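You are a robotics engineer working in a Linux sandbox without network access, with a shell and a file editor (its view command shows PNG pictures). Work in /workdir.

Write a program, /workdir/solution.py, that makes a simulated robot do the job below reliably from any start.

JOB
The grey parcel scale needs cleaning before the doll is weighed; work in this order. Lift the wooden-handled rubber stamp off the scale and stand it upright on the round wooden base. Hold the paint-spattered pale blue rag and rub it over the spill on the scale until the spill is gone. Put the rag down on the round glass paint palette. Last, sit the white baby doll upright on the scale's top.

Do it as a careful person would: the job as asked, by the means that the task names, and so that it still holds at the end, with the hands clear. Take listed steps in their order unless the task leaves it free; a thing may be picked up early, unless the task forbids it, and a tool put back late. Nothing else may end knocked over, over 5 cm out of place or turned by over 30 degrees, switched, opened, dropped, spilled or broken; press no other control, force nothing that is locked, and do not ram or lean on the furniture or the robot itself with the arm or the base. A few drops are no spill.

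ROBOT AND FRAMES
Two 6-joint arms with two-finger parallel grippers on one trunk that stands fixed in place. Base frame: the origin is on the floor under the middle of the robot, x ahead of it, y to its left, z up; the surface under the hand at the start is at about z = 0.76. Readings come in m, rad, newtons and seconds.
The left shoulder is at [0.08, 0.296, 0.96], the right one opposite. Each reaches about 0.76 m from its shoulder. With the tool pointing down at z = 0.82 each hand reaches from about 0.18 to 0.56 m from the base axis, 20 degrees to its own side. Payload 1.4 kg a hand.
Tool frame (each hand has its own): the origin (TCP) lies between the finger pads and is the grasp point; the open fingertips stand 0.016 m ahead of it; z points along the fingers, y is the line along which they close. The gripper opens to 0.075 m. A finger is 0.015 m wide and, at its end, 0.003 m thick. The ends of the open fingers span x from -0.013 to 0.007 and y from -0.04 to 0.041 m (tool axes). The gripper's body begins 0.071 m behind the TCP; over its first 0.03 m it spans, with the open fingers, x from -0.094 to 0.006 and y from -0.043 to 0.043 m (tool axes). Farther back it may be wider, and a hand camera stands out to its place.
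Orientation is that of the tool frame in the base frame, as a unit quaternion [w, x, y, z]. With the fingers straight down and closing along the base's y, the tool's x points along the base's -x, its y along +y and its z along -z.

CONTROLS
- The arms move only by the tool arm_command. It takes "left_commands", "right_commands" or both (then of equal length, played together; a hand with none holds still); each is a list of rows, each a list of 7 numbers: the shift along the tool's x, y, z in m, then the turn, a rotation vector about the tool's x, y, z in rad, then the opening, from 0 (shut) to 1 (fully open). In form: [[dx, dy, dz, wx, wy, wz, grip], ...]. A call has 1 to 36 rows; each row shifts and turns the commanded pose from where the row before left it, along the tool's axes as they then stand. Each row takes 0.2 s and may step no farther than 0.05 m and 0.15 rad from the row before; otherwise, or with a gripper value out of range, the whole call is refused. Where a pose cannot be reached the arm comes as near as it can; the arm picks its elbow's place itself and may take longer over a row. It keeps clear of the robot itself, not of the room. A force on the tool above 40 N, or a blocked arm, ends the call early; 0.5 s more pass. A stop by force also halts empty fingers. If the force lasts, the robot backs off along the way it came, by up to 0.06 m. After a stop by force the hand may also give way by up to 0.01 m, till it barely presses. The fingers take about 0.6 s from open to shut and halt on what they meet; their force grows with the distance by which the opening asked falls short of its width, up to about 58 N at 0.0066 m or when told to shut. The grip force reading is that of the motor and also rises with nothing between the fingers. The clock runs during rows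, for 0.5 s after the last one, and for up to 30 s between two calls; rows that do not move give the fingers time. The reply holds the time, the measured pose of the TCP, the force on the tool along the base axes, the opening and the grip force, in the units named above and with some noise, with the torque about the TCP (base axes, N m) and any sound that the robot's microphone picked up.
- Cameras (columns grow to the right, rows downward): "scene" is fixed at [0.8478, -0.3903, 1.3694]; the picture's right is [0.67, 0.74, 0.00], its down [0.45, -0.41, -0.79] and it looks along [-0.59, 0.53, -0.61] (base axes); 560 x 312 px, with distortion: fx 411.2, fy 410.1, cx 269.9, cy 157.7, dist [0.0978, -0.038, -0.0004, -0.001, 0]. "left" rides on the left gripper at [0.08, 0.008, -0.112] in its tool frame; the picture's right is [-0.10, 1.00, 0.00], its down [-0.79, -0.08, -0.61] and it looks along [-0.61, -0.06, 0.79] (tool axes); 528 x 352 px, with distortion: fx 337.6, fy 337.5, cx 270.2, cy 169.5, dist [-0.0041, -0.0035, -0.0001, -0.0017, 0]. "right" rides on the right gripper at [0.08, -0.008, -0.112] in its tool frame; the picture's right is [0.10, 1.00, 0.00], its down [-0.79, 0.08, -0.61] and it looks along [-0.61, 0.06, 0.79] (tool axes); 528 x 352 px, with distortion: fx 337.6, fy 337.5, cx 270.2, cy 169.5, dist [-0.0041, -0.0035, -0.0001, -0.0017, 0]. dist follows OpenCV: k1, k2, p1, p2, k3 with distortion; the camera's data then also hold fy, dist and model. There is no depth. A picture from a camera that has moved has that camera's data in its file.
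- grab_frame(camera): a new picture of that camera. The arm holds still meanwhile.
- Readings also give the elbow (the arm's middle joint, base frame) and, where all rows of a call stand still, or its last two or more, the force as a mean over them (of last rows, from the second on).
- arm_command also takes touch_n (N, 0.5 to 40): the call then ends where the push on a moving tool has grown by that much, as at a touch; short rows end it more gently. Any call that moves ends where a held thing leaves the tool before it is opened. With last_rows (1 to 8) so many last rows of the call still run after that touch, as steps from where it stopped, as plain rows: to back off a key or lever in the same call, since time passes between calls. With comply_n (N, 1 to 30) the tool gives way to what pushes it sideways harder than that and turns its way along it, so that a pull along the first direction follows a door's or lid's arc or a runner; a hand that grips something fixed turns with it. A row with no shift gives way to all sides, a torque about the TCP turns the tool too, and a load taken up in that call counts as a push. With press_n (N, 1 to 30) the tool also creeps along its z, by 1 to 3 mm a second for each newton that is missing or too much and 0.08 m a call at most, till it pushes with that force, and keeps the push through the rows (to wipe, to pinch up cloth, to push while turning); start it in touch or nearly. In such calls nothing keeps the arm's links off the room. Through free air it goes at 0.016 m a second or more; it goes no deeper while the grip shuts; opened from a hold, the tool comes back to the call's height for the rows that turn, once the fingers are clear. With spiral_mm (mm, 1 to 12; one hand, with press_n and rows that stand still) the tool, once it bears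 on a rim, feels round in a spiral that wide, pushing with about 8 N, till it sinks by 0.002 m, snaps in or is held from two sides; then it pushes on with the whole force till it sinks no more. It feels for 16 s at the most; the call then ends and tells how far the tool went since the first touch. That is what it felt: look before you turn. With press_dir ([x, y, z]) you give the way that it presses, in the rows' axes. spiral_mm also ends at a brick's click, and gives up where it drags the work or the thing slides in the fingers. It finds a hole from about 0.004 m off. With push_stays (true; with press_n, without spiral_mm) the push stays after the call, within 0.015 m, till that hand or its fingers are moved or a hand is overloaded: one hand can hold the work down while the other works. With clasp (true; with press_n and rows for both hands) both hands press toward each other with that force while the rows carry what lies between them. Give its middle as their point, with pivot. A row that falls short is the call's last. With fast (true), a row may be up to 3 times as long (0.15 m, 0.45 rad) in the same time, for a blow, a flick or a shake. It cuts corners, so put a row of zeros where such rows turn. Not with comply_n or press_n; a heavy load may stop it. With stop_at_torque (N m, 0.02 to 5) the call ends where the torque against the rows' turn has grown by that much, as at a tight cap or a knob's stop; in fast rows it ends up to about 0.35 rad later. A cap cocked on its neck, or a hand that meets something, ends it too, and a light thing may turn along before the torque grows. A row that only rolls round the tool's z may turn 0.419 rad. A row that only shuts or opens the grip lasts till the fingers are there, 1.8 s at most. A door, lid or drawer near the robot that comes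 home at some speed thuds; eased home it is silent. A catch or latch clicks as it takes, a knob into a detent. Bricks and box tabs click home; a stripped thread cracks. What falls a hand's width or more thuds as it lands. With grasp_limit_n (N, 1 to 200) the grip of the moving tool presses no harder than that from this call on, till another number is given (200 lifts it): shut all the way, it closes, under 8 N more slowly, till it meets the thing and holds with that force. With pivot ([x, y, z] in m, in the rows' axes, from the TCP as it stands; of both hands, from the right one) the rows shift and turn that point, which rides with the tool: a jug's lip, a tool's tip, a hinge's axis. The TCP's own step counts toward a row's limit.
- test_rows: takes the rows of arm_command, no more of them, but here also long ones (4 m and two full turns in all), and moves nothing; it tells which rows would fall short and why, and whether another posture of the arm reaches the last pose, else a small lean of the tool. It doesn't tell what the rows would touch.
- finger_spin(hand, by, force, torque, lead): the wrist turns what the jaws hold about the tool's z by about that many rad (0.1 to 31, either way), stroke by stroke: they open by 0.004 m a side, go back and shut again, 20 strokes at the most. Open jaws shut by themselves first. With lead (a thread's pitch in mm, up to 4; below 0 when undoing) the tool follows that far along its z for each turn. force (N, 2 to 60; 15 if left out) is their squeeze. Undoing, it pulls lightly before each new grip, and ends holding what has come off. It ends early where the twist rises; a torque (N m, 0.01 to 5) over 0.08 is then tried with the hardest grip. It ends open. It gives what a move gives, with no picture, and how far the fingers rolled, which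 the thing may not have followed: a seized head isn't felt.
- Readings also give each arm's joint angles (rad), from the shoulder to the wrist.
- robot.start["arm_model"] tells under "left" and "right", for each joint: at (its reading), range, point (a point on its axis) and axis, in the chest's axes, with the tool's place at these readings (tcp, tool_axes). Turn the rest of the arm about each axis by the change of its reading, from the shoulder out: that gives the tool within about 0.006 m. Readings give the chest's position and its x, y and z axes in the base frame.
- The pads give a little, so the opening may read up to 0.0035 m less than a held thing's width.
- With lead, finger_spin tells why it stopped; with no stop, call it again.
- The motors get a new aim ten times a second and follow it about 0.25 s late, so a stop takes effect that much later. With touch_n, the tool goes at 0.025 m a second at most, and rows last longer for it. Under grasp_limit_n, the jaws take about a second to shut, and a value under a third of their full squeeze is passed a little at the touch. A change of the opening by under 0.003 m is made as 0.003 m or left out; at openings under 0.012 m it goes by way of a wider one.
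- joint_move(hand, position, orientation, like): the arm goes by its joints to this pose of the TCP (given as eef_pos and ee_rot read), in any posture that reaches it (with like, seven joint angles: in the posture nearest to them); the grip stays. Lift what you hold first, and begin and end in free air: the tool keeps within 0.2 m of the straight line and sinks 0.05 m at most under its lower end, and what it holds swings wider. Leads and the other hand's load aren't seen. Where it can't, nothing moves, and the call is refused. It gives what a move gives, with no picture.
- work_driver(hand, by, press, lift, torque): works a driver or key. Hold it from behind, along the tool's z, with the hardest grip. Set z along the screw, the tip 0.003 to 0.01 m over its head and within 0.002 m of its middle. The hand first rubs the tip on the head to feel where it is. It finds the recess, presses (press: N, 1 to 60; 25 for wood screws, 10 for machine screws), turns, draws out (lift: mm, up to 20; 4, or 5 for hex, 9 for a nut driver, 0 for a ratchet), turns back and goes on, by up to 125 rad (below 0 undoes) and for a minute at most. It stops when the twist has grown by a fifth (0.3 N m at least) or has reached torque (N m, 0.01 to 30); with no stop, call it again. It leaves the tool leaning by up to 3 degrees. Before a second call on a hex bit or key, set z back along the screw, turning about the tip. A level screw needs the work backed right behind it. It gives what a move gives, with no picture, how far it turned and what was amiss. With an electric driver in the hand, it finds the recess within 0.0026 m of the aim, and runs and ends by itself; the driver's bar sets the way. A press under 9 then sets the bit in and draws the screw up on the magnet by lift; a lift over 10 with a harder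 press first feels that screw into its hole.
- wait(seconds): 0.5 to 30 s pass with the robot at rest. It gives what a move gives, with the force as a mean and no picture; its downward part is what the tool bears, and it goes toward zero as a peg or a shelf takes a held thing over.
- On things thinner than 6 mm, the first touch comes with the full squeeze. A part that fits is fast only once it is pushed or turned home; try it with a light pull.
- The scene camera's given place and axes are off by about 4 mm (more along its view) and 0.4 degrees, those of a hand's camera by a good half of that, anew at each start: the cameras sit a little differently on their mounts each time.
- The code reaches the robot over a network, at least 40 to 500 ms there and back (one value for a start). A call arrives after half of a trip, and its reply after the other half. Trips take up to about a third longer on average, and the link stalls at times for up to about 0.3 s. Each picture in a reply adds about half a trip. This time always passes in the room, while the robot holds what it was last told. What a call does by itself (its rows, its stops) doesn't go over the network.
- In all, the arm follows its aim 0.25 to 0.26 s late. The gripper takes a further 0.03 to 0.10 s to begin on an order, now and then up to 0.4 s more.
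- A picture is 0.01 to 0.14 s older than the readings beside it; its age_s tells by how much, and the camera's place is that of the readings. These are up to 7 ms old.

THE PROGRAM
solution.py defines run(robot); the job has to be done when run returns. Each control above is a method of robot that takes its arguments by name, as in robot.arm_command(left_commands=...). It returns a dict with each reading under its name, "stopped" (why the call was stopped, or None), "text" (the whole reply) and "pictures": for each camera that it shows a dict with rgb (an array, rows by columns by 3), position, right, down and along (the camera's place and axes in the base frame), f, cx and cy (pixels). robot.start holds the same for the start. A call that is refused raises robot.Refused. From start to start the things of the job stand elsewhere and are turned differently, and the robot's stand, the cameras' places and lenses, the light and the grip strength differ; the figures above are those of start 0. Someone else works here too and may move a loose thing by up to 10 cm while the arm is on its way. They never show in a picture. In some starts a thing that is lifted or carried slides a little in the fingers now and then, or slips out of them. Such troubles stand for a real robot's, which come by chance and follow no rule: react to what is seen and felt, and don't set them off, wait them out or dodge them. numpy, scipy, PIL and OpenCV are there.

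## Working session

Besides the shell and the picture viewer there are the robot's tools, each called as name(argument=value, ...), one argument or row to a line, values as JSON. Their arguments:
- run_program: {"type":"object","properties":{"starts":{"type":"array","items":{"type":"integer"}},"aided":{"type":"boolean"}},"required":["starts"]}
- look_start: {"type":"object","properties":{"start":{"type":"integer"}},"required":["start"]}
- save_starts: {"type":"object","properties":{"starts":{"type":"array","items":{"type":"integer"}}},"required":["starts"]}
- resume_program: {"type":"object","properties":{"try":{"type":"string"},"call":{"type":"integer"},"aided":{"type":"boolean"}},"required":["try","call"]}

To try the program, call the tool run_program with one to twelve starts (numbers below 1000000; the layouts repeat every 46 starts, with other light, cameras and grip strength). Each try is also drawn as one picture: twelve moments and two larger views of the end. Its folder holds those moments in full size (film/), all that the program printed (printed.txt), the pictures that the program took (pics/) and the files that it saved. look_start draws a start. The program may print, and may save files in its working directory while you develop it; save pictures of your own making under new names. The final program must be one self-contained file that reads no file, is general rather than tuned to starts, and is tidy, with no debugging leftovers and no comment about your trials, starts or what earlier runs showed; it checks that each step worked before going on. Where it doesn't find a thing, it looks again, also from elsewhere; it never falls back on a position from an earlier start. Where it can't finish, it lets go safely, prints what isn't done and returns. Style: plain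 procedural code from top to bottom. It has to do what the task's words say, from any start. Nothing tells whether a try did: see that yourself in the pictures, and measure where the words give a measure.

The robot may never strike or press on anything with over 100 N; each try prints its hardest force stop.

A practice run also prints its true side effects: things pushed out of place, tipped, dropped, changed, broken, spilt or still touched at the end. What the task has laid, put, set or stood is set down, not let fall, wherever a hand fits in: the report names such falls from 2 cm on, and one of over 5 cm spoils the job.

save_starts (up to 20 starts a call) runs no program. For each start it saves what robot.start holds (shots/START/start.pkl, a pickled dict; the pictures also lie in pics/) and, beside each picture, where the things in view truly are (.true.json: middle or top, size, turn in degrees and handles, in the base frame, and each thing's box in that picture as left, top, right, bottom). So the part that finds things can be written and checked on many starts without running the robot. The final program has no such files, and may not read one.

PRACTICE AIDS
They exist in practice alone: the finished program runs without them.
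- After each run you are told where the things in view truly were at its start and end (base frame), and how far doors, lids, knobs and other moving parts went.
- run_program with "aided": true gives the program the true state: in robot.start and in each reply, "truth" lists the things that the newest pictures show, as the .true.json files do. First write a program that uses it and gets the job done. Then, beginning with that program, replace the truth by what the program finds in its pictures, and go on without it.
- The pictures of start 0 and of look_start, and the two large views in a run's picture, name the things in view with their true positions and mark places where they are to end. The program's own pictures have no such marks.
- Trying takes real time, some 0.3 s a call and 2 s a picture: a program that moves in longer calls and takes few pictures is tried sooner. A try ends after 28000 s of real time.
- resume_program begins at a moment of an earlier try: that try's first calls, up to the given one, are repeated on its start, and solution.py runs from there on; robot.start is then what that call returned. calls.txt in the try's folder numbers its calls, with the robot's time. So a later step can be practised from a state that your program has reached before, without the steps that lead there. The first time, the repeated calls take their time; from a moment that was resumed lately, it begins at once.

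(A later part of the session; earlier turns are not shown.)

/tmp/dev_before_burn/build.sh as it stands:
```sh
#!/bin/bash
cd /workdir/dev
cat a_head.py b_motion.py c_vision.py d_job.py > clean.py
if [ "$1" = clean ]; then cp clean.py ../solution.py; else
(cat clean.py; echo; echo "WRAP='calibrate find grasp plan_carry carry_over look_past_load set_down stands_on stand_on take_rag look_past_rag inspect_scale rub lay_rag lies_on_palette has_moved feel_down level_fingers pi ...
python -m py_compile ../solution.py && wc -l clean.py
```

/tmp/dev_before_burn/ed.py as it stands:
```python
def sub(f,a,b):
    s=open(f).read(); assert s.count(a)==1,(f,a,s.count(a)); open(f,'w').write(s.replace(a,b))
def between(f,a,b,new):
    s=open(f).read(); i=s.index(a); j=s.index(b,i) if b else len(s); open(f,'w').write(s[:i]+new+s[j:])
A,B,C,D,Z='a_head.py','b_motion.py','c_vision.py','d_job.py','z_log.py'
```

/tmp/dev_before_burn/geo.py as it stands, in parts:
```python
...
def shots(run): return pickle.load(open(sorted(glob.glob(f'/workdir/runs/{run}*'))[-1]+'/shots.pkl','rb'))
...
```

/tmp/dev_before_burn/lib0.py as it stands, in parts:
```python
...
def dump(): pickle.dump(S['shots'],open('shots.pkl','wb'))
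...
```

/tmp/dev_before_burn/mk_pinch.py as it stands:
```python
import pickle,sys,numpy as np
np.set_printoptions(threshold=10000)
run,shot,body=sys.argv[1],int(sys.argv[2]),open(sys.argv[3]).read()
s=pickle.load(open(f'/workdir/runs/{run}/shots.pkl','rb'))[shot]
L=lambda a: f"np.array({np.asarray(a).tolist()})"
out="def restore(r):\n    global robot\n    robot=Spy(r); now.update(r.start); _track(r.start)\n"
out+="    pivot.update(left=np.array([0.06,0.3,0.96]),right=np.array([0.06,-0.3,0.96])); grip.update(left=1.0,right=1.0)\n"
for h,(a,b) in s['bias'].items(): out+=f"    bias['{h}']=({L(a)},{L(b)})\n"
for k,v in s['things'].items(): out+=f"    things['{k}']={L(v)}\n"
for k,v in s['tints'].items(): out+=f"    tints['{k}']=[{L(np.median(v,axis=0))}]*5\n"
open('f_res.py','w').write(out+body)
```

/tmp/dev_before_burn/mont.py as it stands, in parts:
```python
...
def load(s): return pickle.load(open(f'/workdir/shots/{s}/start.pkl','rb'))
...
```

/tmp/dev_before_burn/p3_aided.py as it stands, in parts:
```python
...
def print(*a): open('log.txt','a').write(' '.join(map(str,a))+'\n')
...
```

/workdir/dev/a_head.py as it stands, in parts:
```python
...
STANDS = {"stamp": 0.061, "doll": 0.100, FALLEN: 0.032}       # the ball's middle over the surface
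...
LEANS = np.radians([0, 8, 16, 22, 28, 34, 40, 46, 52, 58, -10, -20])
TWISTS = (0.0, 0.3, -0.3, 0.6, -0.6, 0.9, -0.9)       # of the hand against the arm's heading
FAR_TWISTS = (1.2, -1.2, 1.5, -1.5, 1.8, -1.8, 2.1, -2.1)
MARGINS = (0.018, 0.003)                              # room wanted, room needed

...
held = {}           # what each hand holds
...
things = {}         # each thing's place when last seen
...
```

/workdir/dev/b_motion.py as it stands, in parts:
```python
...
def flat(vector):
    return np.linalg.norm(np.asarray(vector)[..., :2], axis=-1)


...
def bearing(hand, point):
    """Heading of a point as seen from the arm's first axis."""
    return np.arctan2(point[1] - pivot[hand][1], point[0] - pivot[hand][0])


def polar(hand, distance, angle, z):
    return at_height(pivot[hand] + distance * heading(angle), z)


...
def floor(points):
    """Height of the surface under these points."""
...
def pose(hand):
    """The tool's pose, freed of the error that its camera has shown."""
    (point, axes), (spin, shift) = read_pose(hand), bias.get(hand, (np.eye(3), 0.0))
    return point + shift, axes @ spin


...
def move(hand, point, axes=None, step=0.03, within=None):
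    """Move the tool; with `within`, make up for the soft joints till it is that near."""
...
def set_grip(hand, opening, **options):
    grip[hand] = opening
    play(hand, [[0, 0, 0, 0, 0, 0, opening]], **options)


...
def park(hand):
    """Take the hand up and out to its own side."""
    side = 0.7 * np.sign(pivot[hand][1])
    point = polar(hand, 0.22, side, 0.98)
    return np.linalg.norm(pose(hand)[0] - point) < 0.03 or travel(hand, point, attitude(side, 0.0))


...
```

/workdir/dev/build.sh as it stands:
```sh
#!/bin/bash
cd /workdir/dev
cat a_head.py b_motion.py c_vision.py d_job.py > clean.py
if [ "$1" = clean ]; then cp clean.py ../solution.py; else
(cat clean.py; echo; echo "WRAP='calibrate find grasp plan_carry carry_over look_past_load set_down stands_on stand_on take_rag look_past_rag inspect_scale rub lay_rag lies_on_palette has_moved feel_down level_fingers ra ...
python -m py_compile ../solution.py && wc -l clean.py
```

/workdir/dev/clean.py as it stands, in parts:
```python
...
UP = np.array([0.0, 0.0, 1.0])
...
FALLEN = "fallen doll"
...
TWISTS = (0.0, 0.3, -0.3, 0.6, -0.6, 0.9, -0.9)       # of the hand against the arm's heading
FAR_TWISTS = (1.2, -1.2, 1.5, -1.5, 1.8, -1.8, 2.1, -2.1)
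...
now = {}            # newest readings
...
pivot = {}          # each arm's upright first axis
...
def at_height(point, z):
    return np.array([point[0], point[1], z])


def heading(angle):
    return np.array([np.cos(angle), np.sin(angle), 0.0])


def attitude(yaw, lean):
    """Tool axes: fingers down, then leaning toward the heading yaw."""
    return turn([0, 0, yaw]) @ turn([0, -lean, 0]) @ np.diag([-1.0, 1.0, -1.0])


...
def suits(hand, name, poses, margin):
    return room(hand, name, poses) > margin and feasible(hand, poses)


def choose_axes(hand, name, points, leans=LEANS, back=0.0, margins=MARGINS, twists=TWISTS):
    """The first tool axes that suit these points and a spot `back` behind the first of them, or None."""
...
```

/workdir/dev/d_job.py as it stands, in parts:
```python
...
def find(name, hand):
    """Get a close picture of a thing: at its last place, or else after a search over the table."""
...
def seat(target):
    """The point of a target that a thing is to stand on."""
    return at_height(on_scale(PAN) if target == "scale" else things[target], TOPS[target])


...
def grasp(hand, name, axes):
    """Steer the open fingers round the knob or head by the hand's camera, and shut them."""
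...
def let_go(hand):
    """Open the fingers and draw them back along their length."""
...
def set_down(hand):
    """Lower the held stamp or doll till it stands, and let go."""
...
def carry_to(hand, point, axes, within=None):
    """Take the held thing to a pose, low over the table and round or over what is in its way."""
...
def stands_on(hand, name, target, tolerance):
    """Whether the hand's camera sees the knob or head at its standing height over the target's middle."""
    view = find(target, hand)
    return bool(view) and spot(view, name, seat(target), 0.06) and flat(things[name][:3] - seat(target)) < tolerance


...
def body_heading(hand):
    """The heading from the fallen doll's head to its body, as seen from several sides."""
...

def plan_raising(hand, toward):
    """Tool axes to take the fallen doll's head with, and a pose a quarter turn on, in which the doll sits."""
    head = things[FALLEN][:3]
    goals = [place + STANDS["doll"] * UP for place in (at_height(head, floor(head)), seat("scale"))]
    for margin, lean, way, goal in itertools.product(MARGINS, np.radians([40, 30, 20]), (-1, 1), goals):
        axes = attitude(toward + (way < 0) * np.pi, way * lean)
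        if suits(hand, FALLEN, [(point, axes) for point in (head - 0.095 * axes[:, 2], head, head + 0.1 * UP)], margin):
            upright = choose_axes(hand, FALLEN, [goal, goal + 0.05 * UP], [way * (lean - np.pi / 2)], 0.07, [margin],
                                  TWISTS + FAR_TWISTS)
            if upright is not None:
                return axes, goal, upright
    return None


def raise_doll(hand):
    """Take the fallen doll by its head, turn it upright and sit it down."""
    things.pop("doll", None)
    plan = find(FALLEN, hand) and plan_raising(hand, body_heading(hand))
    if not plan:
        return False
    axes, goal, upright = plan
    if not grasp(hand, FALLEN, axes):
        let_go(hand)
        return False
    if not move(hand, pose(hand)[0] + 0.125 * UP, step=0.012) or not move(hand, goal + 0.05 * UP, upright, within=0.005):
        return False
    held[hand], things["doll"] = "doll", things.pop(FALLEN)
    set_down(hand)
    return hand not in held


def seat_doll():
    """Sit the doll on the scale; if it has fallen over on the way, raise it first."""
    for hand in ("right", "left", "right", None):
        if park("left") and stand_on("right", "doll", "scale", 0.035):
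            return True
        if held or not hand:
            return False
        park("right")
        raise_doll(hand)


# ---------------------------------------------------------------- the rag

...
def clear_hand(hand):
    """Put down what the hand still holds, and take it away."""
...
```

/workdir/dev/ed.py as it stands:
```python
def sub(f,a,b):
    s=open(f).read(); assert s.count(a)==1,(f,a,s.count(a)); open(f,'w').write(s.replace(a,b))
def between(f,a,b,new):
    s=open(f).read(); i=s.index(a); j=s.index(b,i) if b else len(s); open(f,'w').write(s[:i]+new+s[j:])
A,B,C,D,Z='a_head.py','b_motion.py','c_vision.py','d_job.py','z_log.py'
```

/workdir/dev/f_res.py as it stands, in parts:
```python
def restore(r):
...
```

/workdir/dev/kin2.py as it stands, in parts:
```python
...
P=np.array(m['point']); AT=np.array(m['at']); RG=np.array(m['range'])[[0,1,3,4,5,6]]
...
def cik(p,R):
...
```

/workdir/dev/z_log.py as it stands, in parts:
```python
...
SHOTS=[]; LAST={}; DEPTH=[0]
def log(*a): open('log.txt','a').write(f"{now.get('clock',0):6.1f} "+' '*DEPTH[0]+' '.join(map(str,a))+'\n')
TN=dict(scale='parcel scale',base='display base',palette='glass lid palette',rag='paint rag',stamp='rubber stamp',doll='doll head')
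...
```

```bash
cd /workdir/dev; cat kin2.py | head -60; grep -h DROP ../runs/*/log.txt | grep doll | cut -c1-170 | awk '{for(i=1;i<=NF;i++) if($i=="tilt" && $(i+1)>30) print}' | cut -c8-
```

```text
from kin import *
m=load(3146)['arm_model']['right']
P=np.array(m['point']); AT=np.array(m['at']); RG=np.array(m['range'])[[0,1,3,4,5,6]]
L1=np.linalg.norm(P[3]-P[1]); L2=np.linalg.norm(P[4]-P[3])
def rad(p): return np.hypot(p[0]-0.06,p[1]+0.3)
a1=np.arctan2(rad(P[3])-rad(P[1]),P[3][2]-P[1][2]); a2=np.arctan2(rad(P[4])-rad(P[3]),P[4][2]-P[3][2])
O2=a1-AT[1]; O3=(a2-a1)-AT[3]; O4=(np.pi-a2)-AT[4]
def cik(p,R):
    "p relative to the pivot (z from the shoulder); joints, and least margin"
    W=p+R@np.array([-0.044,0,-0.166]); j1=np.arctan2(W[1],W[0]); Q=rv([0,0,-j1])@R; z=Q[:,2]
    j5=np.arcsin(np.clip(z[1],-1,1)); pit=np.arctan2(z[0],z[2])%(2*np.pi)
    d=np.array([np.sin(pit),0,np.cos(pit)]); xn=np.array([np.cos(pit),0,-np.sin(pit)]); yn=np.cross(z,xn)
    roll=np.arctan2(Q[:,0]@yn,Q[:,0]@xn)
    w=np.array([np.hypot(W[0],W[1])-0.02,0,W[2]])-0.074*d; D=np.linalg.norm(w)
    c=(D*D-L1*L1-L2*L2)/(2*L1*L2)
    if abs(c)>1: return None,-1
    e=np.arccos(c); s=np.arctan2(w[0],w[2])-np.arctan2(L2*np.sin(e),L1+L2*np.cos(e))
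    q=np.array([j1,s-O2,e-O3,pit-s-e-O4,np.pi/2+j5,roll])
    mg=np.minimum(q-RG[:,0],RG[:,1]-q); return q,min(mg.min(),(0.5-D)*10)
if __name__=='__main__':
    print(L1,L2,O2,O3,O4)
    rng=np.random.default_rng(0)
    for k in range(5):
        q=np.array([rng.uniform(-1,1),rng.uniform(0,1),0,rng.uniform(1,2),rng.uniform(-1,1),rng.uniform(0.6,2.5),rng.uniform(-2,2)])
        p,R,_,_=fk(m,q); print(q[[0,1,3,4,5,6]].round(2),cik(p-(0.06,-0.3,0.96),R)[0].round(2))
DROP doll 0 [0.3, 0.058, 0.914] ball [0.188, -0.038, 0.796] body [0.244, -0.008, 0.788] tilt 84 axis [0.875, 0.469, -0.125]
DROP doll 2 [0.295, 0.086, 0.961] ball [0.449, 0.152, 0.788] body [0.411, 0.1, 0.797] tilt 98 axis [-0.584, -0.8, 0.138]
DROP doll 2 [0.338, 0.146, 0.961] ball [0.353, 0.268, 0.789] body [0.334, 0.207, 0.802] tilt 102 axis [-0.291, -0.936, 0.199]
DROP doll 0 [0.424, -0.021, 0.918] ball [0.391, -0.178, 0.795] body [0.389, -0.114, 0.786] tilt 84 axis [-0.031, 0.99, -0.139]
DROP doll 2 [0.297, 0.05, 0.93] ball [0.384, 0.137, 0.811] body [0.352, 0.081, 0.805] tilt 86 axis [-0.494, -0.865, -0.093]
```

```bash
cd /workdir/dev; cat > t_plan.py <<'E'
import os; os.environ['OMP_NUM_THREADS']='1'
import kin2, multiprocessing as mp
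exec(open('clean.py').read())
pivot.update(left=np.array([0.06,0.3,0.96]),right=np.array([0.06,-0.3,0.96]))
now.update(left_opening=0.075,right_opening=0.075)
def feasible(hand,poses): return all(kin2.cik(p-pivot[hand],R)[1]>0.02 for p,R in poses)
def plan(hand,head,toward,goals,lams,cap,twists):
    for lean,way,goal in itertools.product(np.radians(lams),(-1,1),goals):
        axes=attitude(toward+(way<0)*np.pi,way*lean)
        if suits(hand,FALLEN,[(p,axes) for p in (head-0.095*axes[:,2],head,head+0.1*UP)],0.003):
            if choose_axes(hand,FALLEN,[goal,goal+0.05*UP],[way*max(lean-np.pi/2,-cap)],0.07,[0.003],twists) is not None: return round(np.degrees(lean))*way+0.1*way
def job(k):
    rng=np.random.default_rng(k)
    head=np.array([rng.uniform(0.2,0.45),rng.uniform(-0.3,0.25),0.792]); toward=rng.uniform(-np.pi,np.pi)
    if (head+0.09*heading(toward))[0]<0.18: return None
    own=at_height(head+0.04*heading(toward),0.86); sc=np.array([rng.uniform(0.3,0.45),rng.uniform(0.02,0.17),0.878]); first=np.array([rng.uniform(0.23,0.39),rng.uniform(-0.29,0),0.86])
    T=TWISTS+FAR_TWISTS; out=[]
    for goals,lams in (([own,sc],[40,30,20]),([own,sc],[40,30,20,10,0]),([own,sc,first],[40,30,20,10,0]),([sc],[40,30,20,10,0])):
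        out.append([plan(h,head,toward,goals,lams,np.radians(72),T) or 0 for h in ('right','left')])
    return out
with mp.Pool() as P: R=np.array([r for r in P.map(job,range(300)) if r])
for i in range(R.shape[1]): print(i,'right',(R[:,i,0]!=0).mean().round(2),'left',(R[:,i,1]!=0).mean().round(2),'either',(R[:,i]!=0).any(1).mean().round(2),np.unique(R[:,i,0],return_counts=True))
E
time python t_plan.py
```

```text
0 right 0.56 left 0.46 either 0.76 (array([-40.1, -30.1, -20.1,   0. ,  20.1,  30.1,  40.1]), array([ 60,   9,  11, 123,   2,   8,  69]))
1 right 0.72 left 0.67 either 0.96 (array([-40.1, -30.1, -20.1, -10.1,  -0.1,   0. ,   0.1,  10.1,  20.1,
        30.1,  40.1]), array([60,  9, 11, 20,  8, 78,  2, 15,  2,  8, 69]))
2 right 0.74 left 0.67 either 0.96 (array([-40.1, -30.1, -20.1, -10.1,  -0.1,   0. ,   0.1,  10.1,  20.1,
        30.1,  40.1]), array([60,  9, 11, 20,  7, 74,  3, 18,  2,  8, 70]))
3 right 0.66 left 0.67 either 0.95 (array([-40.1, -30.1, -20.1, -10.1,  -0.1,   0. ,  10.1,  30.1,  40.1]), array([60,  9, 11, 20, 10, 95,  3,  8, 66]))
real	0m2.315s
user	0m3.514s
sys	0m0.168s
```

```bash
cd /workdir/dev; python - <<'E'
exec(open('ed.py').read())
between(D,'def plan_raising(','# ---------------------------------------------------------------- the rag','''def plan_raising(hand, toward):
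    """Tool axes to take the fallen doll's head with, and those about a quarter turn on, which sit it on the scale."""
    head, goal = things[FALLEN][:3], seat("scale") + STANDS["doll"] * UP
    for lean, margin, way in itertools.product(np.radians([30, 40, 20, 10, 0]), MARGINS, (-1, 1)):
        axes = attitude(toward + (way < 0) * np.pi, way * lean)
        if suits(hand, FALLEN, [(point, axes) for point in (head - 0.095 * axes[:, 2], head, head + 0.1 * UP)], margin):
            raised = -way * min(np.pi / 2 - lean, FLATTEST)
            upright = choose_axes(hand, FALLEN, [goal, goal + 0.05 * UP], [raised], 0.07, [margin], TWISTS + FAR_TWISTS)
            if upright is not None:
                return axes, upright
    return None, None


def raise_doll(hand):
    """Take the fallen doll by its head, turn it upright and sit it on the scale."""
    things.pop("doll", None)
    if not (find("scale", hand) and find(FALLEN, hand)):
        return False
    axes, upright = plan_raising(hand, body_heading(hand))
    if axes is None:
        return False
    if not grasp(hand, FALLEN, axes):
        let_go(hand)
        return False
    over = seat("scale") + (STANDS["doll"] + 0.05) * UP
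    if move(hand, at_height(pose(hand)[0], over[2]), step=0.012) and carry_to(hand, over, upright, within=0.005):
        held[hand], things["doll"] = "doll", things.pop(FALLEN)
    if hand in held:
        set_down(hand)
    return "doll" in things and hand not in held


def seat_doll():
    """Sit the doll on the scale.  If it falls over on the way, raise it with whichever hand can."""
    if park("left") and stand_on("right", "doll", "scale", 0.035):
        return True
    for hand, other in 2 * [("right", "left"), ("left", "right")]:
        if not held and park(other) and raise_doll(hand):
            if stands_on(hand, "doll", "scale", 0.035) or stand_on(hand, "doll", "scale", 0.035):
                return True
    return False


''')
sub(A,"TWISTS = (0.0, 0.3","FLATTEST = np.radians(72)                             # beyond this lean the hand's camera hangs too low\nTWISTS = (0.0, 0.3")
E
cat > body.py <<'E'
TN[FALLEN]='doll head'
_so=stand_on; FIRST=[1]
def stand_on(*a):
    if FIRST: FIRST.pop(); return False
    return _so(*a)
def run(r):
    SHOTS.clear(); LAST.clear(); restore(r)
    try:
        set_grip('right',1.0); things.pop('doll',None)
        log('SEATED',seat_doll()); clear_hand('right'); clear_hand('left')
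    except Exception: log(traceback.format_exc()); raise
    finally: log('END'); pickle.dump(SHOTS,open('shots.pkl','wb'))
E
python mk_pinch.py 046_start3146 35 body.py; ./build.sh f_res.py
```

```text
1187 clean.py
```

resume_program(
  try="046_start3146",
  call=158,
  aided=true,
)

```text
start 3146: the program ran to its end; ended at 342 s after 90 calls; force stops 0; side effects: doll tipped; picture: runs/048_start3146/film.png
truly, at the start (base frame, m): rubber stamp middle [0.347, 0.159, 0.817], turned -106.0 degrees; display base top [0.516, -0.058, 0.771], turned -72.0 degrees; paint rag middle [0.253, 0.408, 0.761], its own corners [[0.143, 0.501, 0.761], [0.158, 0.304, 0.761], [0.356, 0.318, 0.761], [0.341, 0.515, 0.761]], 100% lying open; glass lid palette middle [0.491, 0.389, 0.768], turned 122.0 degrees; baby doll middle [0.377, -0.168, 0.795], turned -44.0 degrees; parcel scale pan top [0.298, 0.17, 0.778], turned -90.0 degrees; parcel scale tare button middle [0.194, 0.115, 0.779], slid to -0.0 (shut 0.0, open 0.002); parcel scale middle [0.28, 0.17, 0.769], turned -90.0 degrees; doll left arm middle [0.365, -0.131, 0.805], turned to -0.0 degrees (shut 0.0, open 60.0); doll head middle [0.378, -0.167, 0.86], turned to 0.0 degrees (shut 0.0, open 90.0); doll left leg middle [0.38, -0.128, 0.771], turned to -0.0 degrees (shut 0.0, open 80.0); doll right arm middle [0.415, -0.179, 0.805], turned to -0.0 degrees (shut 0.0, open 60.0); doll right leg middle [0.417, -0.164, 0.771], turned to -0.0 degrees (shut 0.0, open 80.0); silicone finger cap middle [0.448, 0.557, 0.767], turned 161.0 degrees; moss bag middle [0.529, 0.14, 0.77]; display base middle [0.516, -0.058, 0.766], turned -72.0 degrees
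truly, at the end (base frame, m): rubber stamp middle [0.508, -0.062, 0.811], turned -169.0 degrees; display base top [0.516, -0.058, 0.771], turned -72.0 degrees; paint rag middle [0.487, 0.395, 0.785], its own corners [[0.517, 0.401, 0.778], [0.454, 0.435, 0.773], [0.479, 0.395, 0.777], [0.535, 0.356, 0.773]], 32% lying open; glass lid palette middle [0.491, 0.389, 0.768], turned 122.0 degrees; baby doll middle [0.305, -0.173, 0.785], turned -45.0 degrees; parcel scale pan top [0.298, 0.17, 0.778], turned -90.0 degrees; doll head middle [0.259, -0.217, 0.793], turned to 0.1 degrees (shut 0.0, open 90.0); silicone finger cap middle [0.448, 0.557, 0.767], turned 161.0 degrees; doll right arm middle [0.32, -0.199, 0.812], turned to -0.0 degrees (shut 0.0, open 60.0); parcel scale middle [0.28, 0.17, 0.769], turned -90.0 degrees; doll right leg middle [0.337, -0.166, 0.819], turned to 0.0 degrees (shut 0.0, open 80.0); doll left arm middle [0.272, -0.151, 0.795], turned to -0.0 degrees (shut 0.0, open 60.0); silicone finger cap middle [0.5, 0.573, 0.767], turned -137.0 degrees; doll left leg middle [0.302, -0.131, 0.806], turned to 0.0 degrees (shut 0.0, open 80.0); parcel scale tare button middle [0.194, 0.115, 0.779], slid to -0.0 (shut 0.0, open 0.002)
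truly, parts that move: parcel scale tare button slides from 0 (shut) to 2 (open) mm: -0 at the start, -0 to -0 on the way, -0 at the end; doll left arm turns from 0 (shut) to 60 (open) degrees: -0 at the start, -0 to -0 on the way, -0 at the end; doll head turns from 0 (shut) to 90 (open) degrees: 0 at the start, 0 to 0.1 on the way, 0.1 at the end; doll left leg turns from 0 (shut) to 80 (open) degrees: -0 at the start, -0 to -0 on the way, 0 at the end; doll right arm turns from 0 (shut) to 60 (open) degrees: -0 at the start, -0 to -0 on the way, -0 at the end; doll right leg turns from 0 (shut) to 80 (open) degrees: -0 at the start, -0 to -0 on the way, 0 at the end
```

```bash
cd /workdir; grep -v 'find scale\|< find\|spot scale' runs/048_start3146/log.txt | cut -c1-190 | head -60
```

```text
 246.0 > raise_doll right
 247.0  > find fallen doll right
 250.3   MISS fallen doll #1 right  r [0] other 0.25 shift None err None 0.6s
 253.0   MISS fallen doll #2 right  r [0] other 0.48 shift None err None 0.5s
 255.7   MISS fallen doll #3 right  r [0] other 0.35 shift None err None 0.6s
 259.2   MISS fallen doll #4 right  r [0] other 0.26 shift None err None 0.6s
 262.4   spot fallen doll #5 right [0.258, -0.215, 0.788, -0.0] r [0.82] other 0.3 shift None err [-1  2 -5] 0.6s
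 265.1   spot fallen doll #6 right [0.256, -0.215, 0.792, 0.0] r [0.83] other None shift [-2 -1  4] err [-3  2 -1] 0.6s
 265.1  > body_heading right
 274.4  < body_heading 0.785 tcp [0.209, -0.283, 0.976] op 0.0748 0.1 Fz 0.5
 274.4  > plan_raising right 0.785
 274.4  < plan_raising (None,None) tcp [0.209, -0.283, 0.976] op 0.0748 0.1 Fz 0.5
 274.4 < raise_doll False tcp [0.209, -0.283, 0.976] op 0.0748 0.1 Fz 0.5
 279.9 > raise_doll left
 283.0  > find fallen doll left
 286.6   spot fallen doll #12 left [0.268, -0.227, 0.794, 0.0] r [0.64] other None shift [ 12 -12   1] err [  9 -10   1] 0.6s
 286.6  > body_heading left
 294.5  < body_heading 0.698 tcp [0.143, -0.021, 0.976] op 0.075 0.0 Fz -0.9
 294.5  > plan_raising left 0.698
 294.5  < plan_raising (None,None) tcp [0.143, -0.021, 0.976] op 0.075 0.0 Fz -0.9
 294.5 < raise_doll False tcp [0.143, -0.021, 0.976] op 0.075 0.0 Fz -0.9
 299.4 > raise_doll right
 303.8  > find fallen doll right
 307.9   spot fallen doll #18 right [0.255, -0.215, 0.792, -0.0] r [0.85] other None shift [-13  12  -1] err [-4  2 -1] 0.6s
 307.9  > body_heading right
 317.6  < body_heading 0.785 tcp [0.208, -0.278, 0.974] op 0.0748 0.0 Fz 2.7
 317.6  > plan_raising right 0.785
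 317.6  < plan_raising (None,None) tcp [0.208, -0.278, 0.974] op 0.0748 0.0 Fz 2.7
 317.6 < raise_doll False tcp [0.208, -0.278, 0.974] op 0.0748 0.0 Fz 2.7
 322.5 > raise_doll left
 325.6  > find fallen doll left
 329.2   spot fallen doll #24 left [0.268, -0.228, 0.793, -0.0] r [0.68] other None shift [ 12 -13   1] err [  9 -11   0] 0.6s
 329.2  > body_heading left
 337.1  < body_heading 0.698 tcp [0.143, -0.02, 0.974] op 0.075 0.1 Fz 0.6
 337.1  > plan_raising left 0.698
 337.1  < plan_raising (None,None) tcp [0.143, -0.02, 0.974] op 0.075 0.1 Fz 0.6
 337.1 < raise_doll False tcp [0.143, -0.02, 0.974] op 0.075 0.1 Fz 0.6
 337.1 SEATED False
 342.0 END
```

```bash
cd /workdir/dev; cat > t_plan2.py <<'E'
src=open('t_plan.py').read(); exec(src[:src.index('def job')])
head=np.array([0.256,-0.215,0.792]); T=TWISTS+FAR_TWISTS
for g in ([0.256,-0.215],[0.284,-0.187],[0.305,-0.17],[0.33,-0.14],[0.378,-0.167],[0.347,-0.085],[0.3,0.0],[0.3,0.1],[0.3,0.17]):
    g=np.array([*g,0.86]); print(g,round(flat(g-pivot['right']),2),[plan(h,head,0.785,[g],[30,40,20,10,0],np.radians(72),T) for h in ('right','left')])
for lean in (-72,-60,-50,50,60,72):
    print(lean,[ (r,[t for t in T+(2.4,-2.4) if t>=0 and feasible('right',[(polar('right',r,0.6,z)-b*attitude(0.6+t,np.radians(lean))[:,2],attitude(0.6+t,np.radians(lean))) for z,b in((0.87,0),(0.92,0),(0.87,0.07))])]) for r in (0.2,0.25,0.3,0.35,0.4,0.45,0.5,0.55)])
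E
python t_plan2.py
```

```text
[ 0.256 -0.215  0.86 ] 0.21 [10.1, None]
[ 0.284 -0.187  0.86 ] 0.25 [10.1, None]
[ 0.305 -0.17   0.86 ] 0.28 [10.1, None]
[ 0.33 -0.14  0.86] 0.31 [10.1, None]
[ 0.378 -0.167  0.86 ] 0.34 [10.1, None]
[ 0.347 -0.085  0.86 ] 0.36 [10.1, None]
[0.3  0.   0.86] 0.38 [10.1, None]
[0.3  0.1  0.86] 0.47 [None, None]
[0.3  0.17 0.86] 0.53 [None, None]
-72 [(0.2, [1.8, 2.1, 2.4]), (0.25, [1.8, 2.1, 2.4]), (0.3, [1.8, 2.1]), (0.35, [2.1]), (0.4, [2.1]), (0.45, [2.1]), (0.5, []), (0.55, [])]
-60 [(0.2, [1.5, 1.8, 2.1, 2.4]), (0.25, [1.8, 2.1, 2.4]), (0.3, [1.8, 2.1]), (0.35, [1.8, 2.1]), (0.4, [1.8, 2.1]), (0.45, [1.8, 2.1]), (0.5, [2.1]), (0.55, [2.1])]
-50 [(0.2, [1.5, 1.8, 2.1, 2.4]), (0.25, [1.5, 1.8, 2.1, 2.4]), (0.3, [1.5, 1.8, 2.1, 2.4]), (0.35, [1.8, 2.1]), (0.4, [1.8, 2.1]), (0.45, [1.8, 2.1]), (0.5, [2.1]), (0.55, [2.1])]
50 [(0.2, [0.0, 0.3, 0.6, 0.9]), (0.25, [0.0, 0.3, 0.6, 0.9, 1.2]), (0.3, [0.0, 0.3, 0.6, 0.9, 1.2]), (0.35, [0.0, 0.3, 0.6, 0.9, 1.2]), (0.4, [0.0, 0.3, 0.6, 0.9, 1.2]), (0.45, [0.0, 0.3, 0.6, 0.9, 1.2]), (0.5, [0.0, 0.3, 0.6, 0.9, 1.2]), (0.55, [0.0, 0.3, 0.6, 0.9])]
60 [(0.2, [0.6]), (0.25, [0.3, 0.6, 0.9]), (0.3, [0.0, 0.3, 0.6, 0.9]), (0.35, [0.0, 0.3, 0.6, 0.9, 1.2]), (0.4, [0.0, 0.3, 0.6, 0.9, 1.2]), (0.45, [0.0, 0.3, 0.6, 0.9, 1.2]), (0.5, [0.0, 0.3, 0.6, 0.9, 1.2]), (0.55, [0.0, 0.3, 0.6, 0.9])]
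72 [(0.2, []), (0.25, [0.6]), (0.3, [0.6, 0.9]), (0.35, [0.3, 0.6, 0.9]), (0.4, [0.0, 0.3, 0.6, 0.9]), (0.45, [0.0, 0.3, 0.6, 0.9, 1.2]), (0.5, [0.0, 0.3, 0.6, 0.9, 1.2]), (0.55, [0.0, 0.3, 0.6, 0.9])]
```

```bash
cd /workdir/dev; python - <<'E'
exec(open('ed.py').read())
between(D,'def plan_raising(','def seat_doll','''def plan_raising(hand, toward):
    """Tool axes to take the fallen doll's head with, and a pose about a quarter turn on, in which the doll sits."""
    head = things[FALLEN][:3]
    body = head + 0.04 * heading(toward)
    goals = [place + STANDS["doll"] * UP for place in (seat("scale"), at_height(body, floor(body)))]
    for lean, margin, way, goal in itertools.product(np.radians([30, 40, 20, 10, 0]), MARGINS, (-1, 1), goals):
        twist = (toward + (way > 0) * np.pi - bearing(hand, head)) % (2 * np.pi) - np.pi
        axes = attitude(bearing(hand, head) + twist, way * lean)
        if suits(hand, FALLEN, [(point, axes) for point in (head - 0.095 * axes[:, 2], head, head + 0.1 * UP)], margin):
            raised = -way * min(np.pi / 2 - lean, FLATTEST)
            twists = sorted(np.linspace(-2.1, 2.1, 15), key=lambda other: abs(other - twist))
            upright = choose_axes(hand, FALLEN, [goal, goal + 0.05 * UP], [raised], 0.07, [margin], twists)
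            if upright is not None:
                return axes, goal + 0.05 * UP, upright
    return None


def raise_doll(hand):
    """Take the fallen doll by its head, turn it upright and sit it down."""
    things.pop("doll", None)
    plan = find("scale", hand) and find(FALLEN, hand) and plan_raising(hand, body_heading(hand))
    if not plan:
        return False
    axes, over, upright = plan
    if not grasp(hand, FALLEN, axes):
        let_go(hand)
        return False
    if move(hand, at_height(pose(hand)[0], over[2]), step=0.012) and carry_to(hand, over, upright, within=0.005):
        held[hand], things["doll"] = "doll", things.pop(FALLEN)
    if hand in held:
        set_down(hand)
    return "doll" in things and hand not in held


''')
sub(A,"FAR_TWISTS = (1.2, -1.2, 1.5, -1.5, 1.8, -1.8, 2.1, -2.1)\n","")
E
./build.sh f_res.py
```

```text
1188 clean.py
```

resume_program(
  try="046_start3146",
  call=158,
  aided=true,
)

```text
start 3146: the program ran to its end; ended at 429 s after 156 calls; force stops 0; side effects: none; picture: runs/049_start3146/film.png
truly, at the start (base frame, m): rubber stamp middle [0.347, 0.159, 0.817], turned -106.0 degrees; display base top [0.516, -0.058, 0.771], turned -72.0 degrees; paint rag middle [0.253, 0.408, 0.761], its own corners [[0.143, 0.501, 0.761], [0.158, 0.304, 0.761], [0.356, 0.318, 0.761], [0.341, 0.515, 0.761]], 100% lying open; glass lid palette middle [0.491, 0.389, 0.768], turned 122.0 degrees; baby doll middle [0.377, -0.168, 0.795], turned -44.0 degrees; parcel scale pan top [0.298, 0.17, 0.778], turned -90.0 degrees; parcel scale tare button middle [0.194, 0.115, 0.779], slid to -0.0 (shut 0.0, open 0.002); parcel scale middle [0.28, 0.17, 0.769], turned -90.0 degrees; doll left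 arm middle [0.365, -0.131, 0.805], turned to -0.0 degrees (shut 0.0, open 60.0); doll head middle [0.378, -0.167, 0.86], turned to 0.0 degrees (shut 0.0, open 90.0); doll left leg middle [0.38, -0.128, 0.771], turned to -0.0 degrees (shut 0.0, open 80.0); doll right arm middle [0.415, -0.179, 0.805], turned to -0.0 degrees (shut 0.0, open 60.0); doll right leg middle [0.417, -0.164, 0.771], turned to -0.0 degrees (shut 0.0, open 80.0); silicone finger cap middle [0.448, 0.557, 0.767], turned 161.0 degrees; moss bag middle [0.529, 0.14, 0.77]; display base middle [0.516, -0.058, 0.766], turned -72.0 degrees
truly, at the end (base frame, m): rubber stamp middle [0.508, -0.062, 0.811], turned -169.0 degrees; display base top [0.516, -0.058, 0.771], turned -72.0 degrees; paint rag middle [0.487, 0.395, 0.785], its own corners [[0.517, 0.401, 0.778], [0.454, 0.435, 0.773], [0.479, 0.395, 0.777], [0.535, 0.356, 0.773]], 32% lying open; glass lid palette middle [0.491, 0.389, 0.768], turned 122.0 degrees; baby doll middle [0.3, 0.179, 0.813], turned -117.0 degrees; doll head middle [0.301, 0.178, 0.878], turned to 0.1 degrees (shut 0.0, open 90.0); doll left arm middle [0.332, 0.201, 0.823], turned to -0.0 degrees (shut 0.0, open 60.0); silicone finger cap middle [0.448, 0.557, 0.767], turned 161.0 degrees; doll left leg middle [0.339, 0.187, 0.789], turned to 0.0 degrees (shut 0.0, open 80.0); parcel scale middle [0.28, 0.17, 0.769], turned -90.0 degrees; doll right arm middle [0.3, 0.139, 0.823], turned to -0.0 degrees (shut 0.0, open 60.0); silicone finger cap middle [0.5, 0.573, 0.767], turned -137.0 degrees; doll right leg middle [0.315, 0.142, 0.789], turned to 0.0 degrees (shut 0.0, open 80.0); silicone finger cap middle [0.53, 0.651, 0.767], turned -161.0 degrees
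truly, parts that move: parcel scale tare button slides from 0 (shut) to 2 (open) mm: -0 at the start, -0 to -0 on the way, -0 at the end; doll left arm turns from 0 (shut) to 60 (open) degrees: -0 at the start, -0 to -0 on the way, -0 at the end; doll head turns from 0 (shut) to 90 (open) degrees: 0 at the start, 0 to 0.3 on the way, 0.1 at the end; doll left leg turns from 0 (shut) to 80 (open) degrees: -0 at the start, -0 to -0 on the way, 0 at the end; doll right arm turns from 0 (shut) to 60 (open) degrees: -0 at the start, -0 to -0 on the way, -0 at the end; doll right leg turns from 0 (shut) to 80 (open) degrees: -0 at the start, -0 to -0 on the way, 0 at the end
```

```bash
cd /workdir; grep -v 'find scale\|< find\|spot scale' runs/049_start3146/log.txt | cut -c1-190 | sed -n '9,60p'
```

```text
 264.9  > body_heading right
 274.2  < body_heading 0.785 tcp [0.209, -0.283, 0.976] op 0.0748 0.1 Fz 0.2
 274.2  > plan_raising right 0.785
 274.2  < plan_raising (<(3, 3)>,[0.286, -0.186, 0.91],<(3, 3)>) tcp [0.209, -0.283, 0.976] op 0.0748 0.1 Fz 0.2
 274.2  > grasp right fallen doll <(3, 3)>
 281.3   spot fallen doll #11 right [0.257, -0.212, 0.792, -0.0] r [0.76] other None shift [-1  2  5] err [-2  5 -1] 0.7s
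 283.9   spot fallen doll #12 right [0.256, -0.212, 0.792, 0.0] r [0.72] other None shift [-1  1 -1] err [-3  5 -1] 0.8s
 286.8   spot fallen doll #13 right [0.253, -0.212, 0.793, 0.0] r [0.53] other None shift [-3  0  1] err [-6  5  0] 0.8s
 289.8  < grasp True tcp [0.252, -0.214, 0.79] op 0.0548 30.2 Fz 3.1 rubber stamp:[0.508, -0.062, 0.811] tilt 0 baby doll:[0.305, -0.172, 0.785] tilt 84
 289.8  MOVED baby doll [ 0.305 -0.172  0.785] -> [ 0.3   -0.174  0.896] -43.0 83
 292.8  MOVED baby doll [ 0.3   -0.174  0.896] -> [ 0.288 -0.186  0.841] -152.0 5
 298.6  MOVED baby doll [ 0.288 -0.186  0.841] -> [ 0.282 -0.188  0.841] -152.0 4
 299.7  > set_down right
 300.9   > feel_down right 0.840
 309.1   < feel_down True tcp [0.286, -0.187, 0.866] op 0.0548 30.1 Fz 6.5
 313.1  < set_down None tcp [0.299, -0.251, 0.89] op 0.0748 0.0 Fz 0.7 rubber stamp:[0.508, -0.062, 0.811] tilt 0 baby doll:[0.28, -0.189, 0.795] tilt 0
 313.1 < raise_doll True tcp [0.299, -0.251, 0.89] op 0.0748 0.0 Fz 0.7
 313.1 > stands_on right doll scale 0.035
 318.6  MISS doll #14 right  r [0] other None shift None err None 0.0s
 318.6 < stands_on False tcp [0.303, -0.219, 0.922] op 0.0748 0.1 Fz -1.8
 318.6 > stand_on right doll scale 0.035
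 328.5  > find doll right
 332.3   spot doll #16 right [0.28, -0.187, 0.854, -0.0] r [0.75] other None shift [ -5   0 -12] err [-1  3 -6] 0.7s
 332.3  > plan_carry right doll scale
 332.3  < plan_carry (0.489,<(3, 3)>) tcp [0.224, -0.215, 0.975] op 0.0748 0.2 Fz 2.4
 332.3  > grasp right doll <(3, 3)>
 335.8   spot doll #17 right [0.273, -0.19, 0.858, -0.0] r [0.77] other None shift [-7 -3  4] err [-8  0 -2] 0.8s
 341.3   spot doll #18 right [0.273, -0.189, 0.858, -0.0] r [0.79] other None shift [0 1 0] err [-8  1 -2] 0.8s
 346.7   spot doll #19 right [0.277, -0.186, 0.854, 0.0] r [0.79] other None shift [ 4  3 -3] err [-4  4 -6] 0.8s
 352.1   spot doll #20 right [0.273, -0.189, 0.858, 0.0] r [0.8] other None shift [-5 -3  3] err [-8  1 -2] 0.8s
 354.4   spot doll #21 right [0.277, -0.186, 0.855, 0.0] r [0.79] other None shift [ 5  3 -3] err [-4  4 -5] 0.8s
 354.4  < grasp False tcp [0.241, -0.207, 0.925] op 0.0748 0.2 Fz 0.9 rubber stamp:[0.508, -0.062, 0.811] tilt 0 baby doll:[0.28, -0.189, 0.795] tilt 0
 360.2  > find doll right
 363.9   spot doll #23 right [0.28, -0.187, 0.855, -0.0] r [0.72] other None shift [ 3 -1  0] err [-1  3 -5] 0.8s
 363.9  > plan_carry right doll scale
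 363.9  < plan_carry (0.489,<(3, 3)>) tcp [0.216, -0.217, 0.976] op 0.0748 0.1 Fz 1.8
 363.9  > grasp right doll <(3, 3)>
 367.5   spot doll #24 right [0.273, -0.19, 0.858, 0.0] r [0.78] other None shift [-7 -3  3] err [-8  0 -2] 0.8s
 373.0   spot doll #25 right [0.278, -0.186, 0.855, -0.0] r [0.78] other None shift [ 4  4 -4] err [-3  4 -5] 0.8s
 376.8   spot doll #26 right [0.283, -0.183, 0.852, 0.0] r [0.61] other 0.19 shift [ 5  2 -2] err [ 2  7 -8] 0.8s
 379.1   spot doll #27 right [0.281, -0.185, 0.853, 0.0] r [0.69] other 0.24 shift [-2 -1  1] err [ 0  5 -7] 0.9s
 383.2   spot doll #28 right [0.275, -0.185, 0.856, 0.0] r [0.54] other 0.33 shift [-6  0  2] err [-6  5 -4] 1.0s
 385.8   spot doll #29 right [0.273, -0.185, 0.856, -0.0] r [0.53] other None shift [-2  0  0] err [-8  5 -4] 1.0s
 390.4   spot doll #30 right [0.276, -0.185, 0.856, -0.0] r [0.55] other 0.33 shift [3 0 0] err [-5  5 -4] 1.0s
 393.5  < grasp True tcp [0.273, -0.186, 0.854] op 0.0548 29.7 Fz -0.4 rubber stamp:[0.508, -0.062, 0.811] tilt 0 baby doll:[0.28, -0.189, 0.795] tilt 0
 393.5  > carry_over right scale 0.489 [-0.007, 0.001, -0.001]
 395.1   > look_past_load right scale 0.489 0.900
 398.5    > has_moved scale
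 398.5    < has_moved False 
 398.5   < look_past_load True tcp [0.288, -0.001, 0.905] op 0.0548 29.4 Fz -2.3
 404.5   > has_moved scale
 404.5   < has_moved False 
```

```bash
cd /workdir; awk '$1>=313 && $1<=333' runs/049_start3146/log.txt | cut -c1-190; awk '$2>=289 && $2<=356' runs/049_start3146/calls.txt | cut -c1-100 | tr '\n' ';'
```

```text
 313.1  < set_down None tcp [0.299, -0.251, 0.89] op 0.0748 0.0 Fz 0.7 rubber stamp:[0.508, -0.062, 0.811] tilt 0 baby doll:[0.28, -0.189, 0.795] tilt 0
 313.1 < raise_doll True tcp [0.299, -0.251, 0.89] op 0.0748 0.0 Fz 0.7
 313.1 > stands_on right doll scale 0.035
 313.1  > find scale right
 318.6   spot scale #14 right [0.28, 0.159, 0.777, 0.005] r [0.64] other 0.09 shift [-4 -9 -2] err [  0 -11   8] 0.5s
 318.6  < find view 
 318.6  MISS doll #14 right  r [0] other None shift None err None 0.0s
 318.6 < stands_on False tcp [0.303, -0.219, 0.922] op 0.0748 0.1 Fz -1.8
 318.6 > stand_on right doll scale 0.035
 318.6  > find scale right
 328.5   spot scale #15 right [0.282, 0.169, 0.779, 0.006] r [0.83] other 0.13 shift [ 2 10  2] err [ 2 -1 10] 0.5s
 328.5  < find view 
 328.5  > find doll right
 332.3   spot doll #16 right [0.28, -0.187, 0.854, -0.0] r [0.75] other None shift [ -5   0 -12] err [-1  3 -6] 0.7s
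 332.3  < find view 
 332.3  > plan_carry right doll scale
 332.3  < plan_carry (0.489,<(3, 3)>) tcp [0.224, -0.215, 0.975] op 0.0748 0.2 Fz 2.4
 332.3  > grasp right doll <(3, 3)>
205 289.8 s arm_command;206 292.8 s arm_command;207 298.6 s arm_command;208 299.7 s arm_command;209 300.9 s arm_command;210 301.9 s arm_command;211 303.0 s arm_command;212 304.0 s arm_command;213 305.0 s arm_command;214 306.0 s arm_command;215 307.0 s arm_command;216 308.1 s arm_command;217 309.1 s arm_command;218 310.1 s arm_command;219 311.3 s arm_command;220 313.1 s arm_command;221 314.1 s arm_command;222 315.1 s arm_command;223 316.1 s arm_command;224 317.2 s arm_command;225 318.6 s arm_command;226 318.9 s grab_frame;227 320.6 s arm_command;228 321.6 s arm_command;229 322.6 s arm_command;230 323.7 s arm_command;231 328.5 s arm_command;232 328.8 s grab_frame;233 329.8 s test_rows;234 332.3 s arm_command;235 332.6 s grab_frame;236 333.8 s test_rows;237 334.1 s test_rows;238 335.8 s arm_command;239 336.1 s grab_frame;240 338.3 s arm_command;241 339.3 s arm_command;242 340.3 s arm_command;243 341.3 s arm_command;244 341.6 s grab_frame;245 343.7 s arm_command;246 344.7 s arm_command;247 345.7 s arm_command;248 346.7 s arm_command;249 347.1 s grab_frame;250 349.0 s arm_command;251 350.1 s arm_command;252 351.1 s arm_command;253 352.1 s arm_command;254 352.4 s grab_frame;255 354.4 s arm_command;256 354.8 s grab_frame;
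```

View /workdir/runs/049_start3146/film.png

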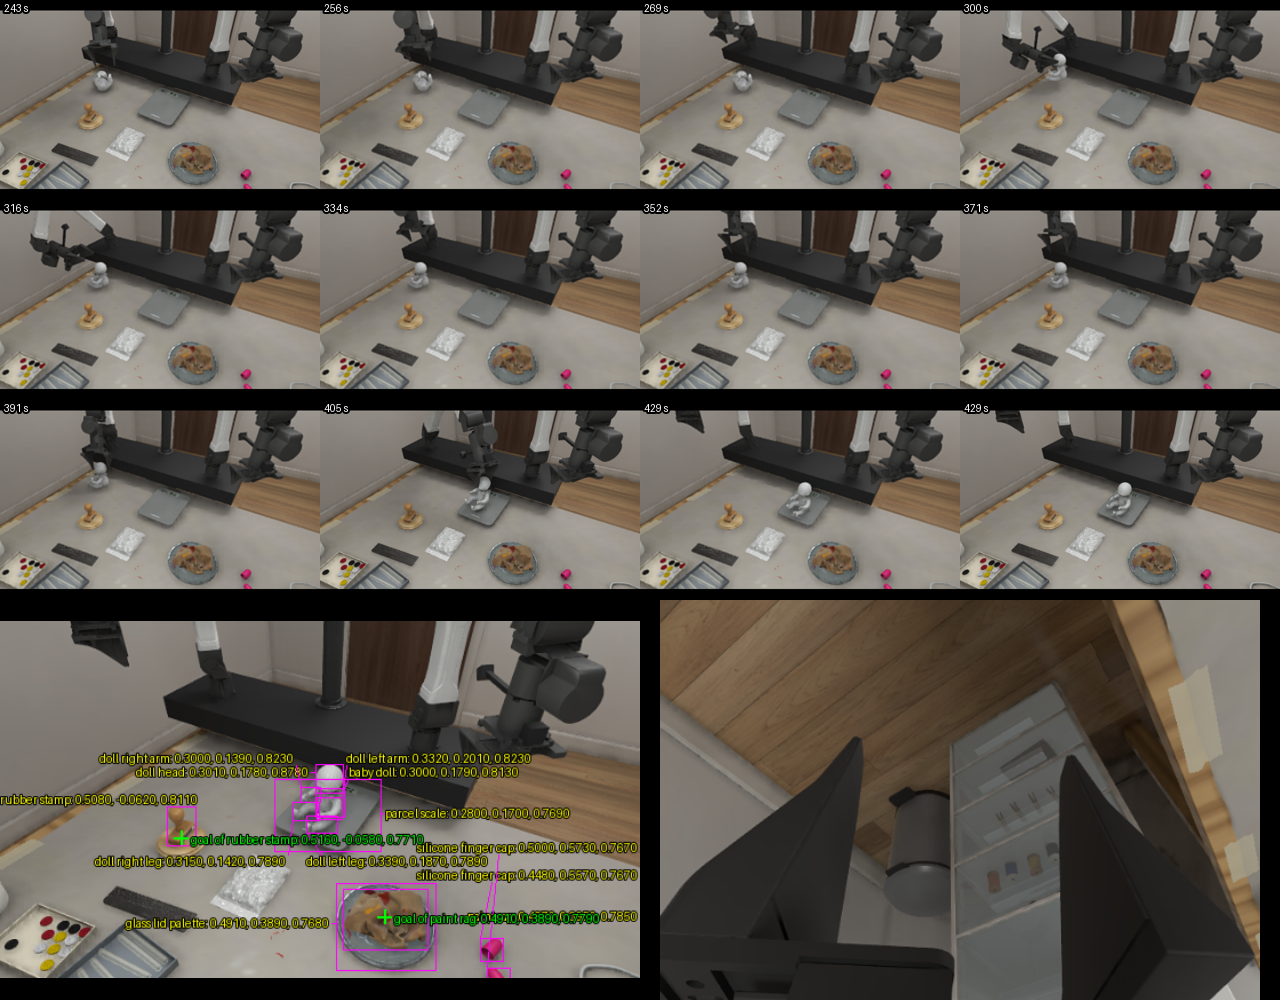

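```bash
cd /workdir/dev; python - <<'E'
import pickle
S=pickle.load(open('../runs/049_start3146/shots.pkl','rb'))
for i in (14,15,17,18,19,20,21,25):
    r=S[i]['r']; print(i,r['right_eef_pos'],r['right_joint angles'],r['stopped'],'|',r['text'][:330].replace('\n',' / '))
E
```

```text
14 [0.3023, -0.2275, 0.9307] [-0.276, 0.663, 0.0, 1.857, 1.532, 0.726, 0.401] None | clock: 318.6 / left_eef_pos: [0.228, 0.4462, 0.9732] / left_ee_rot: [-0.016, -0.365, 0.931, 0.015] / left_wrist_force: [-0.7, -0.2, 0.3] / left_wrist_torque: [0.0, -0.02, 0.05] / left_opening: 0.075 / left_finger_force: 0.1 / left_joint angles: [-0.696, -0.002, 0.0, 1.857, 1.307, 1.611, 0.051] / left_elbow: [0.0751, 0.3129, 1.2239] / right_eef_po
15 [0.2177, 0.0233, 0.9833] [1.086, 0.394, 0.0, 1.325, 1.295, 1.499, -0.016] None | clock: 328.5 / left_eef_pos: [0.2281, 0.4461, 0.9732] / left_ee_rot: [-0.016, -0.364, 0.931, 0.015] / left_wrist_force: [-0.9, 1.2, -0.5] / left_wrist_torque: [-0.03, 0.02, 0.0] / left_opening: 0.075 / left_finger_force: 0.1 / left_joint angles: [-0.696, -0.002, 0.0, 1.857, 1.307, 1.611, 0.051] / left_elbow: [0.0751, 0.3129, 1.2239] / right_eef_p
17 [0.2366, -0.2191, 0.9481] [0.353, -0.597, 0.0, 2.395, 0.873, 1.456, -0.094] None | clock: 335.8 / left_eef_pos: [0.2281, 0.4461, 0.9732] / left_ee_rot: [-0.016, -0.364, 0.931, 0.015] / left_wrist_force: [0.4, 0.6, -0.3] / left_wrist_torque: [0.0, -0.01, 0.0] / left_opening: 0.075 / left_finger_force: 0.0 / left_joint angles: [-0.696, -0.002, 0.0, 1.857, 1.307, 1.611, 0.051] / left_elbow: [0.0751, 0.3129, 1.2239] / right_eef_pos
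18 [0.2413, -0.2154, 0.9337] [0.361, -0.572, 0.0, 2.443, 0.796, 1.457, -0.086] None | clock: 341.3 / left_eef_pos: [0.2281, 0.4461, 0.9732] / left_ee_rot: [-0.016, -0.364, 0.931, 0.015] / left_wrist_force: [0.4, -0.1, -0.7] / left_wrist_torque: [-0.01, -0.02, 0.0] / left_opening: 0.075 / left_finger_force: 0.1 / left_joint angles: [-0.696, -0.002, 0.0, 1.857, 1.307, 1.611, 0.051] / left_elbow: [0.0751, 0.3129, 1.2239] / right_eef_
19 [0.2411, -0.2154, 0.9334] [0.361, -0.572, 0.0, 2.445, 0.796, 1.457, -0.086] None | clock: 346.7 / left_eef_pos: [0.228, 0.4461, 0.9732] / left_ee_rot: [-0.016, -0.364, 0.931, 0.015] / left_wrist_force: [0.2, -0.2, 0.9] / left_wrist_torque: [0.0, 0.02, 0.02] / left_opening: 0.075 / left_finger_force: 0.0 / left_joint angles: [-0.696, -0.002, 0.0, 1.857, 1.307, 1.611, 0.051] / left_elbow: [0.0751, 0.3129, 1.2239] / right_eef_pos:
20 [0.2411, -0.2155, 0.933] [0.361, -0.572, 0.0, 2.445, 0.794, 1.457, -0.086] None | clock: 352.1 / left_eef_pos: [0.228, 0.4461, 0.9732] / left_ee_rot: [-0.016, -0.365, 0.931, 0.015] / left_wrist_force: [0.4, -0.4, 0.7] / left_wrist_torque: [0.0, 0.01, 0.01] / left_opening: 0.075 / left_finger_force: 0.0 / left_joint angles: [-0.696, -0.002, 0.0, 1.857, 1.307, 1.611, 0.051] / left_elbow: [0.0751, 0.3129, 1.2239] / right_eef_pos:
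21 [0.241, -0.2155, 0.9329] [0.361, -0.572, 0.0, 2.445, 0.794, 1.457, -0.086] None | clock: 354.4 / left_eef_pos: [0.228, 0.4461, 0.9732] / left_ee_rot: [-0.016, -0.365, 0.931, 0.015] / left_wrist_force: [0.3, 0.5, 0.7] / left_wrist_torque: [0.01, -0.03, 0.03] / left_opening: 0.075 / left_finger_force: 0.2 / left_joint angles: [-0.696, -0.002, 0.0, 1.857, 1.307, 1.611, 0.051] / left_elbow: [0.0751, 0.3129, 1.2239] / right_eef_pos
25 [0.2423, -0.2155, 0.9328] [0.36, -0.567, 0.0, 2.445, 0.789, 1.456, -0.093] None | clock: 373.0 / left_eef_pos: [0.228, 0.4461, 0.9732] / left_ee_rot: [-0.016, -0.365, 0.931, 0.015] / left_wrist_force: [-0.8, -0.1, -0.9] / left_wrist_torque: [-0.01, 0.02, -0.01] / left_opening: 0.075 / left_finger_force: 0.0 / left_joint angles: [-0.696, -0.002, 0.0, 1.857, 1.307, 1.611, 0.051] / left_elbow: [0.0751, 0.3129, 1.2239] / right_eef
```

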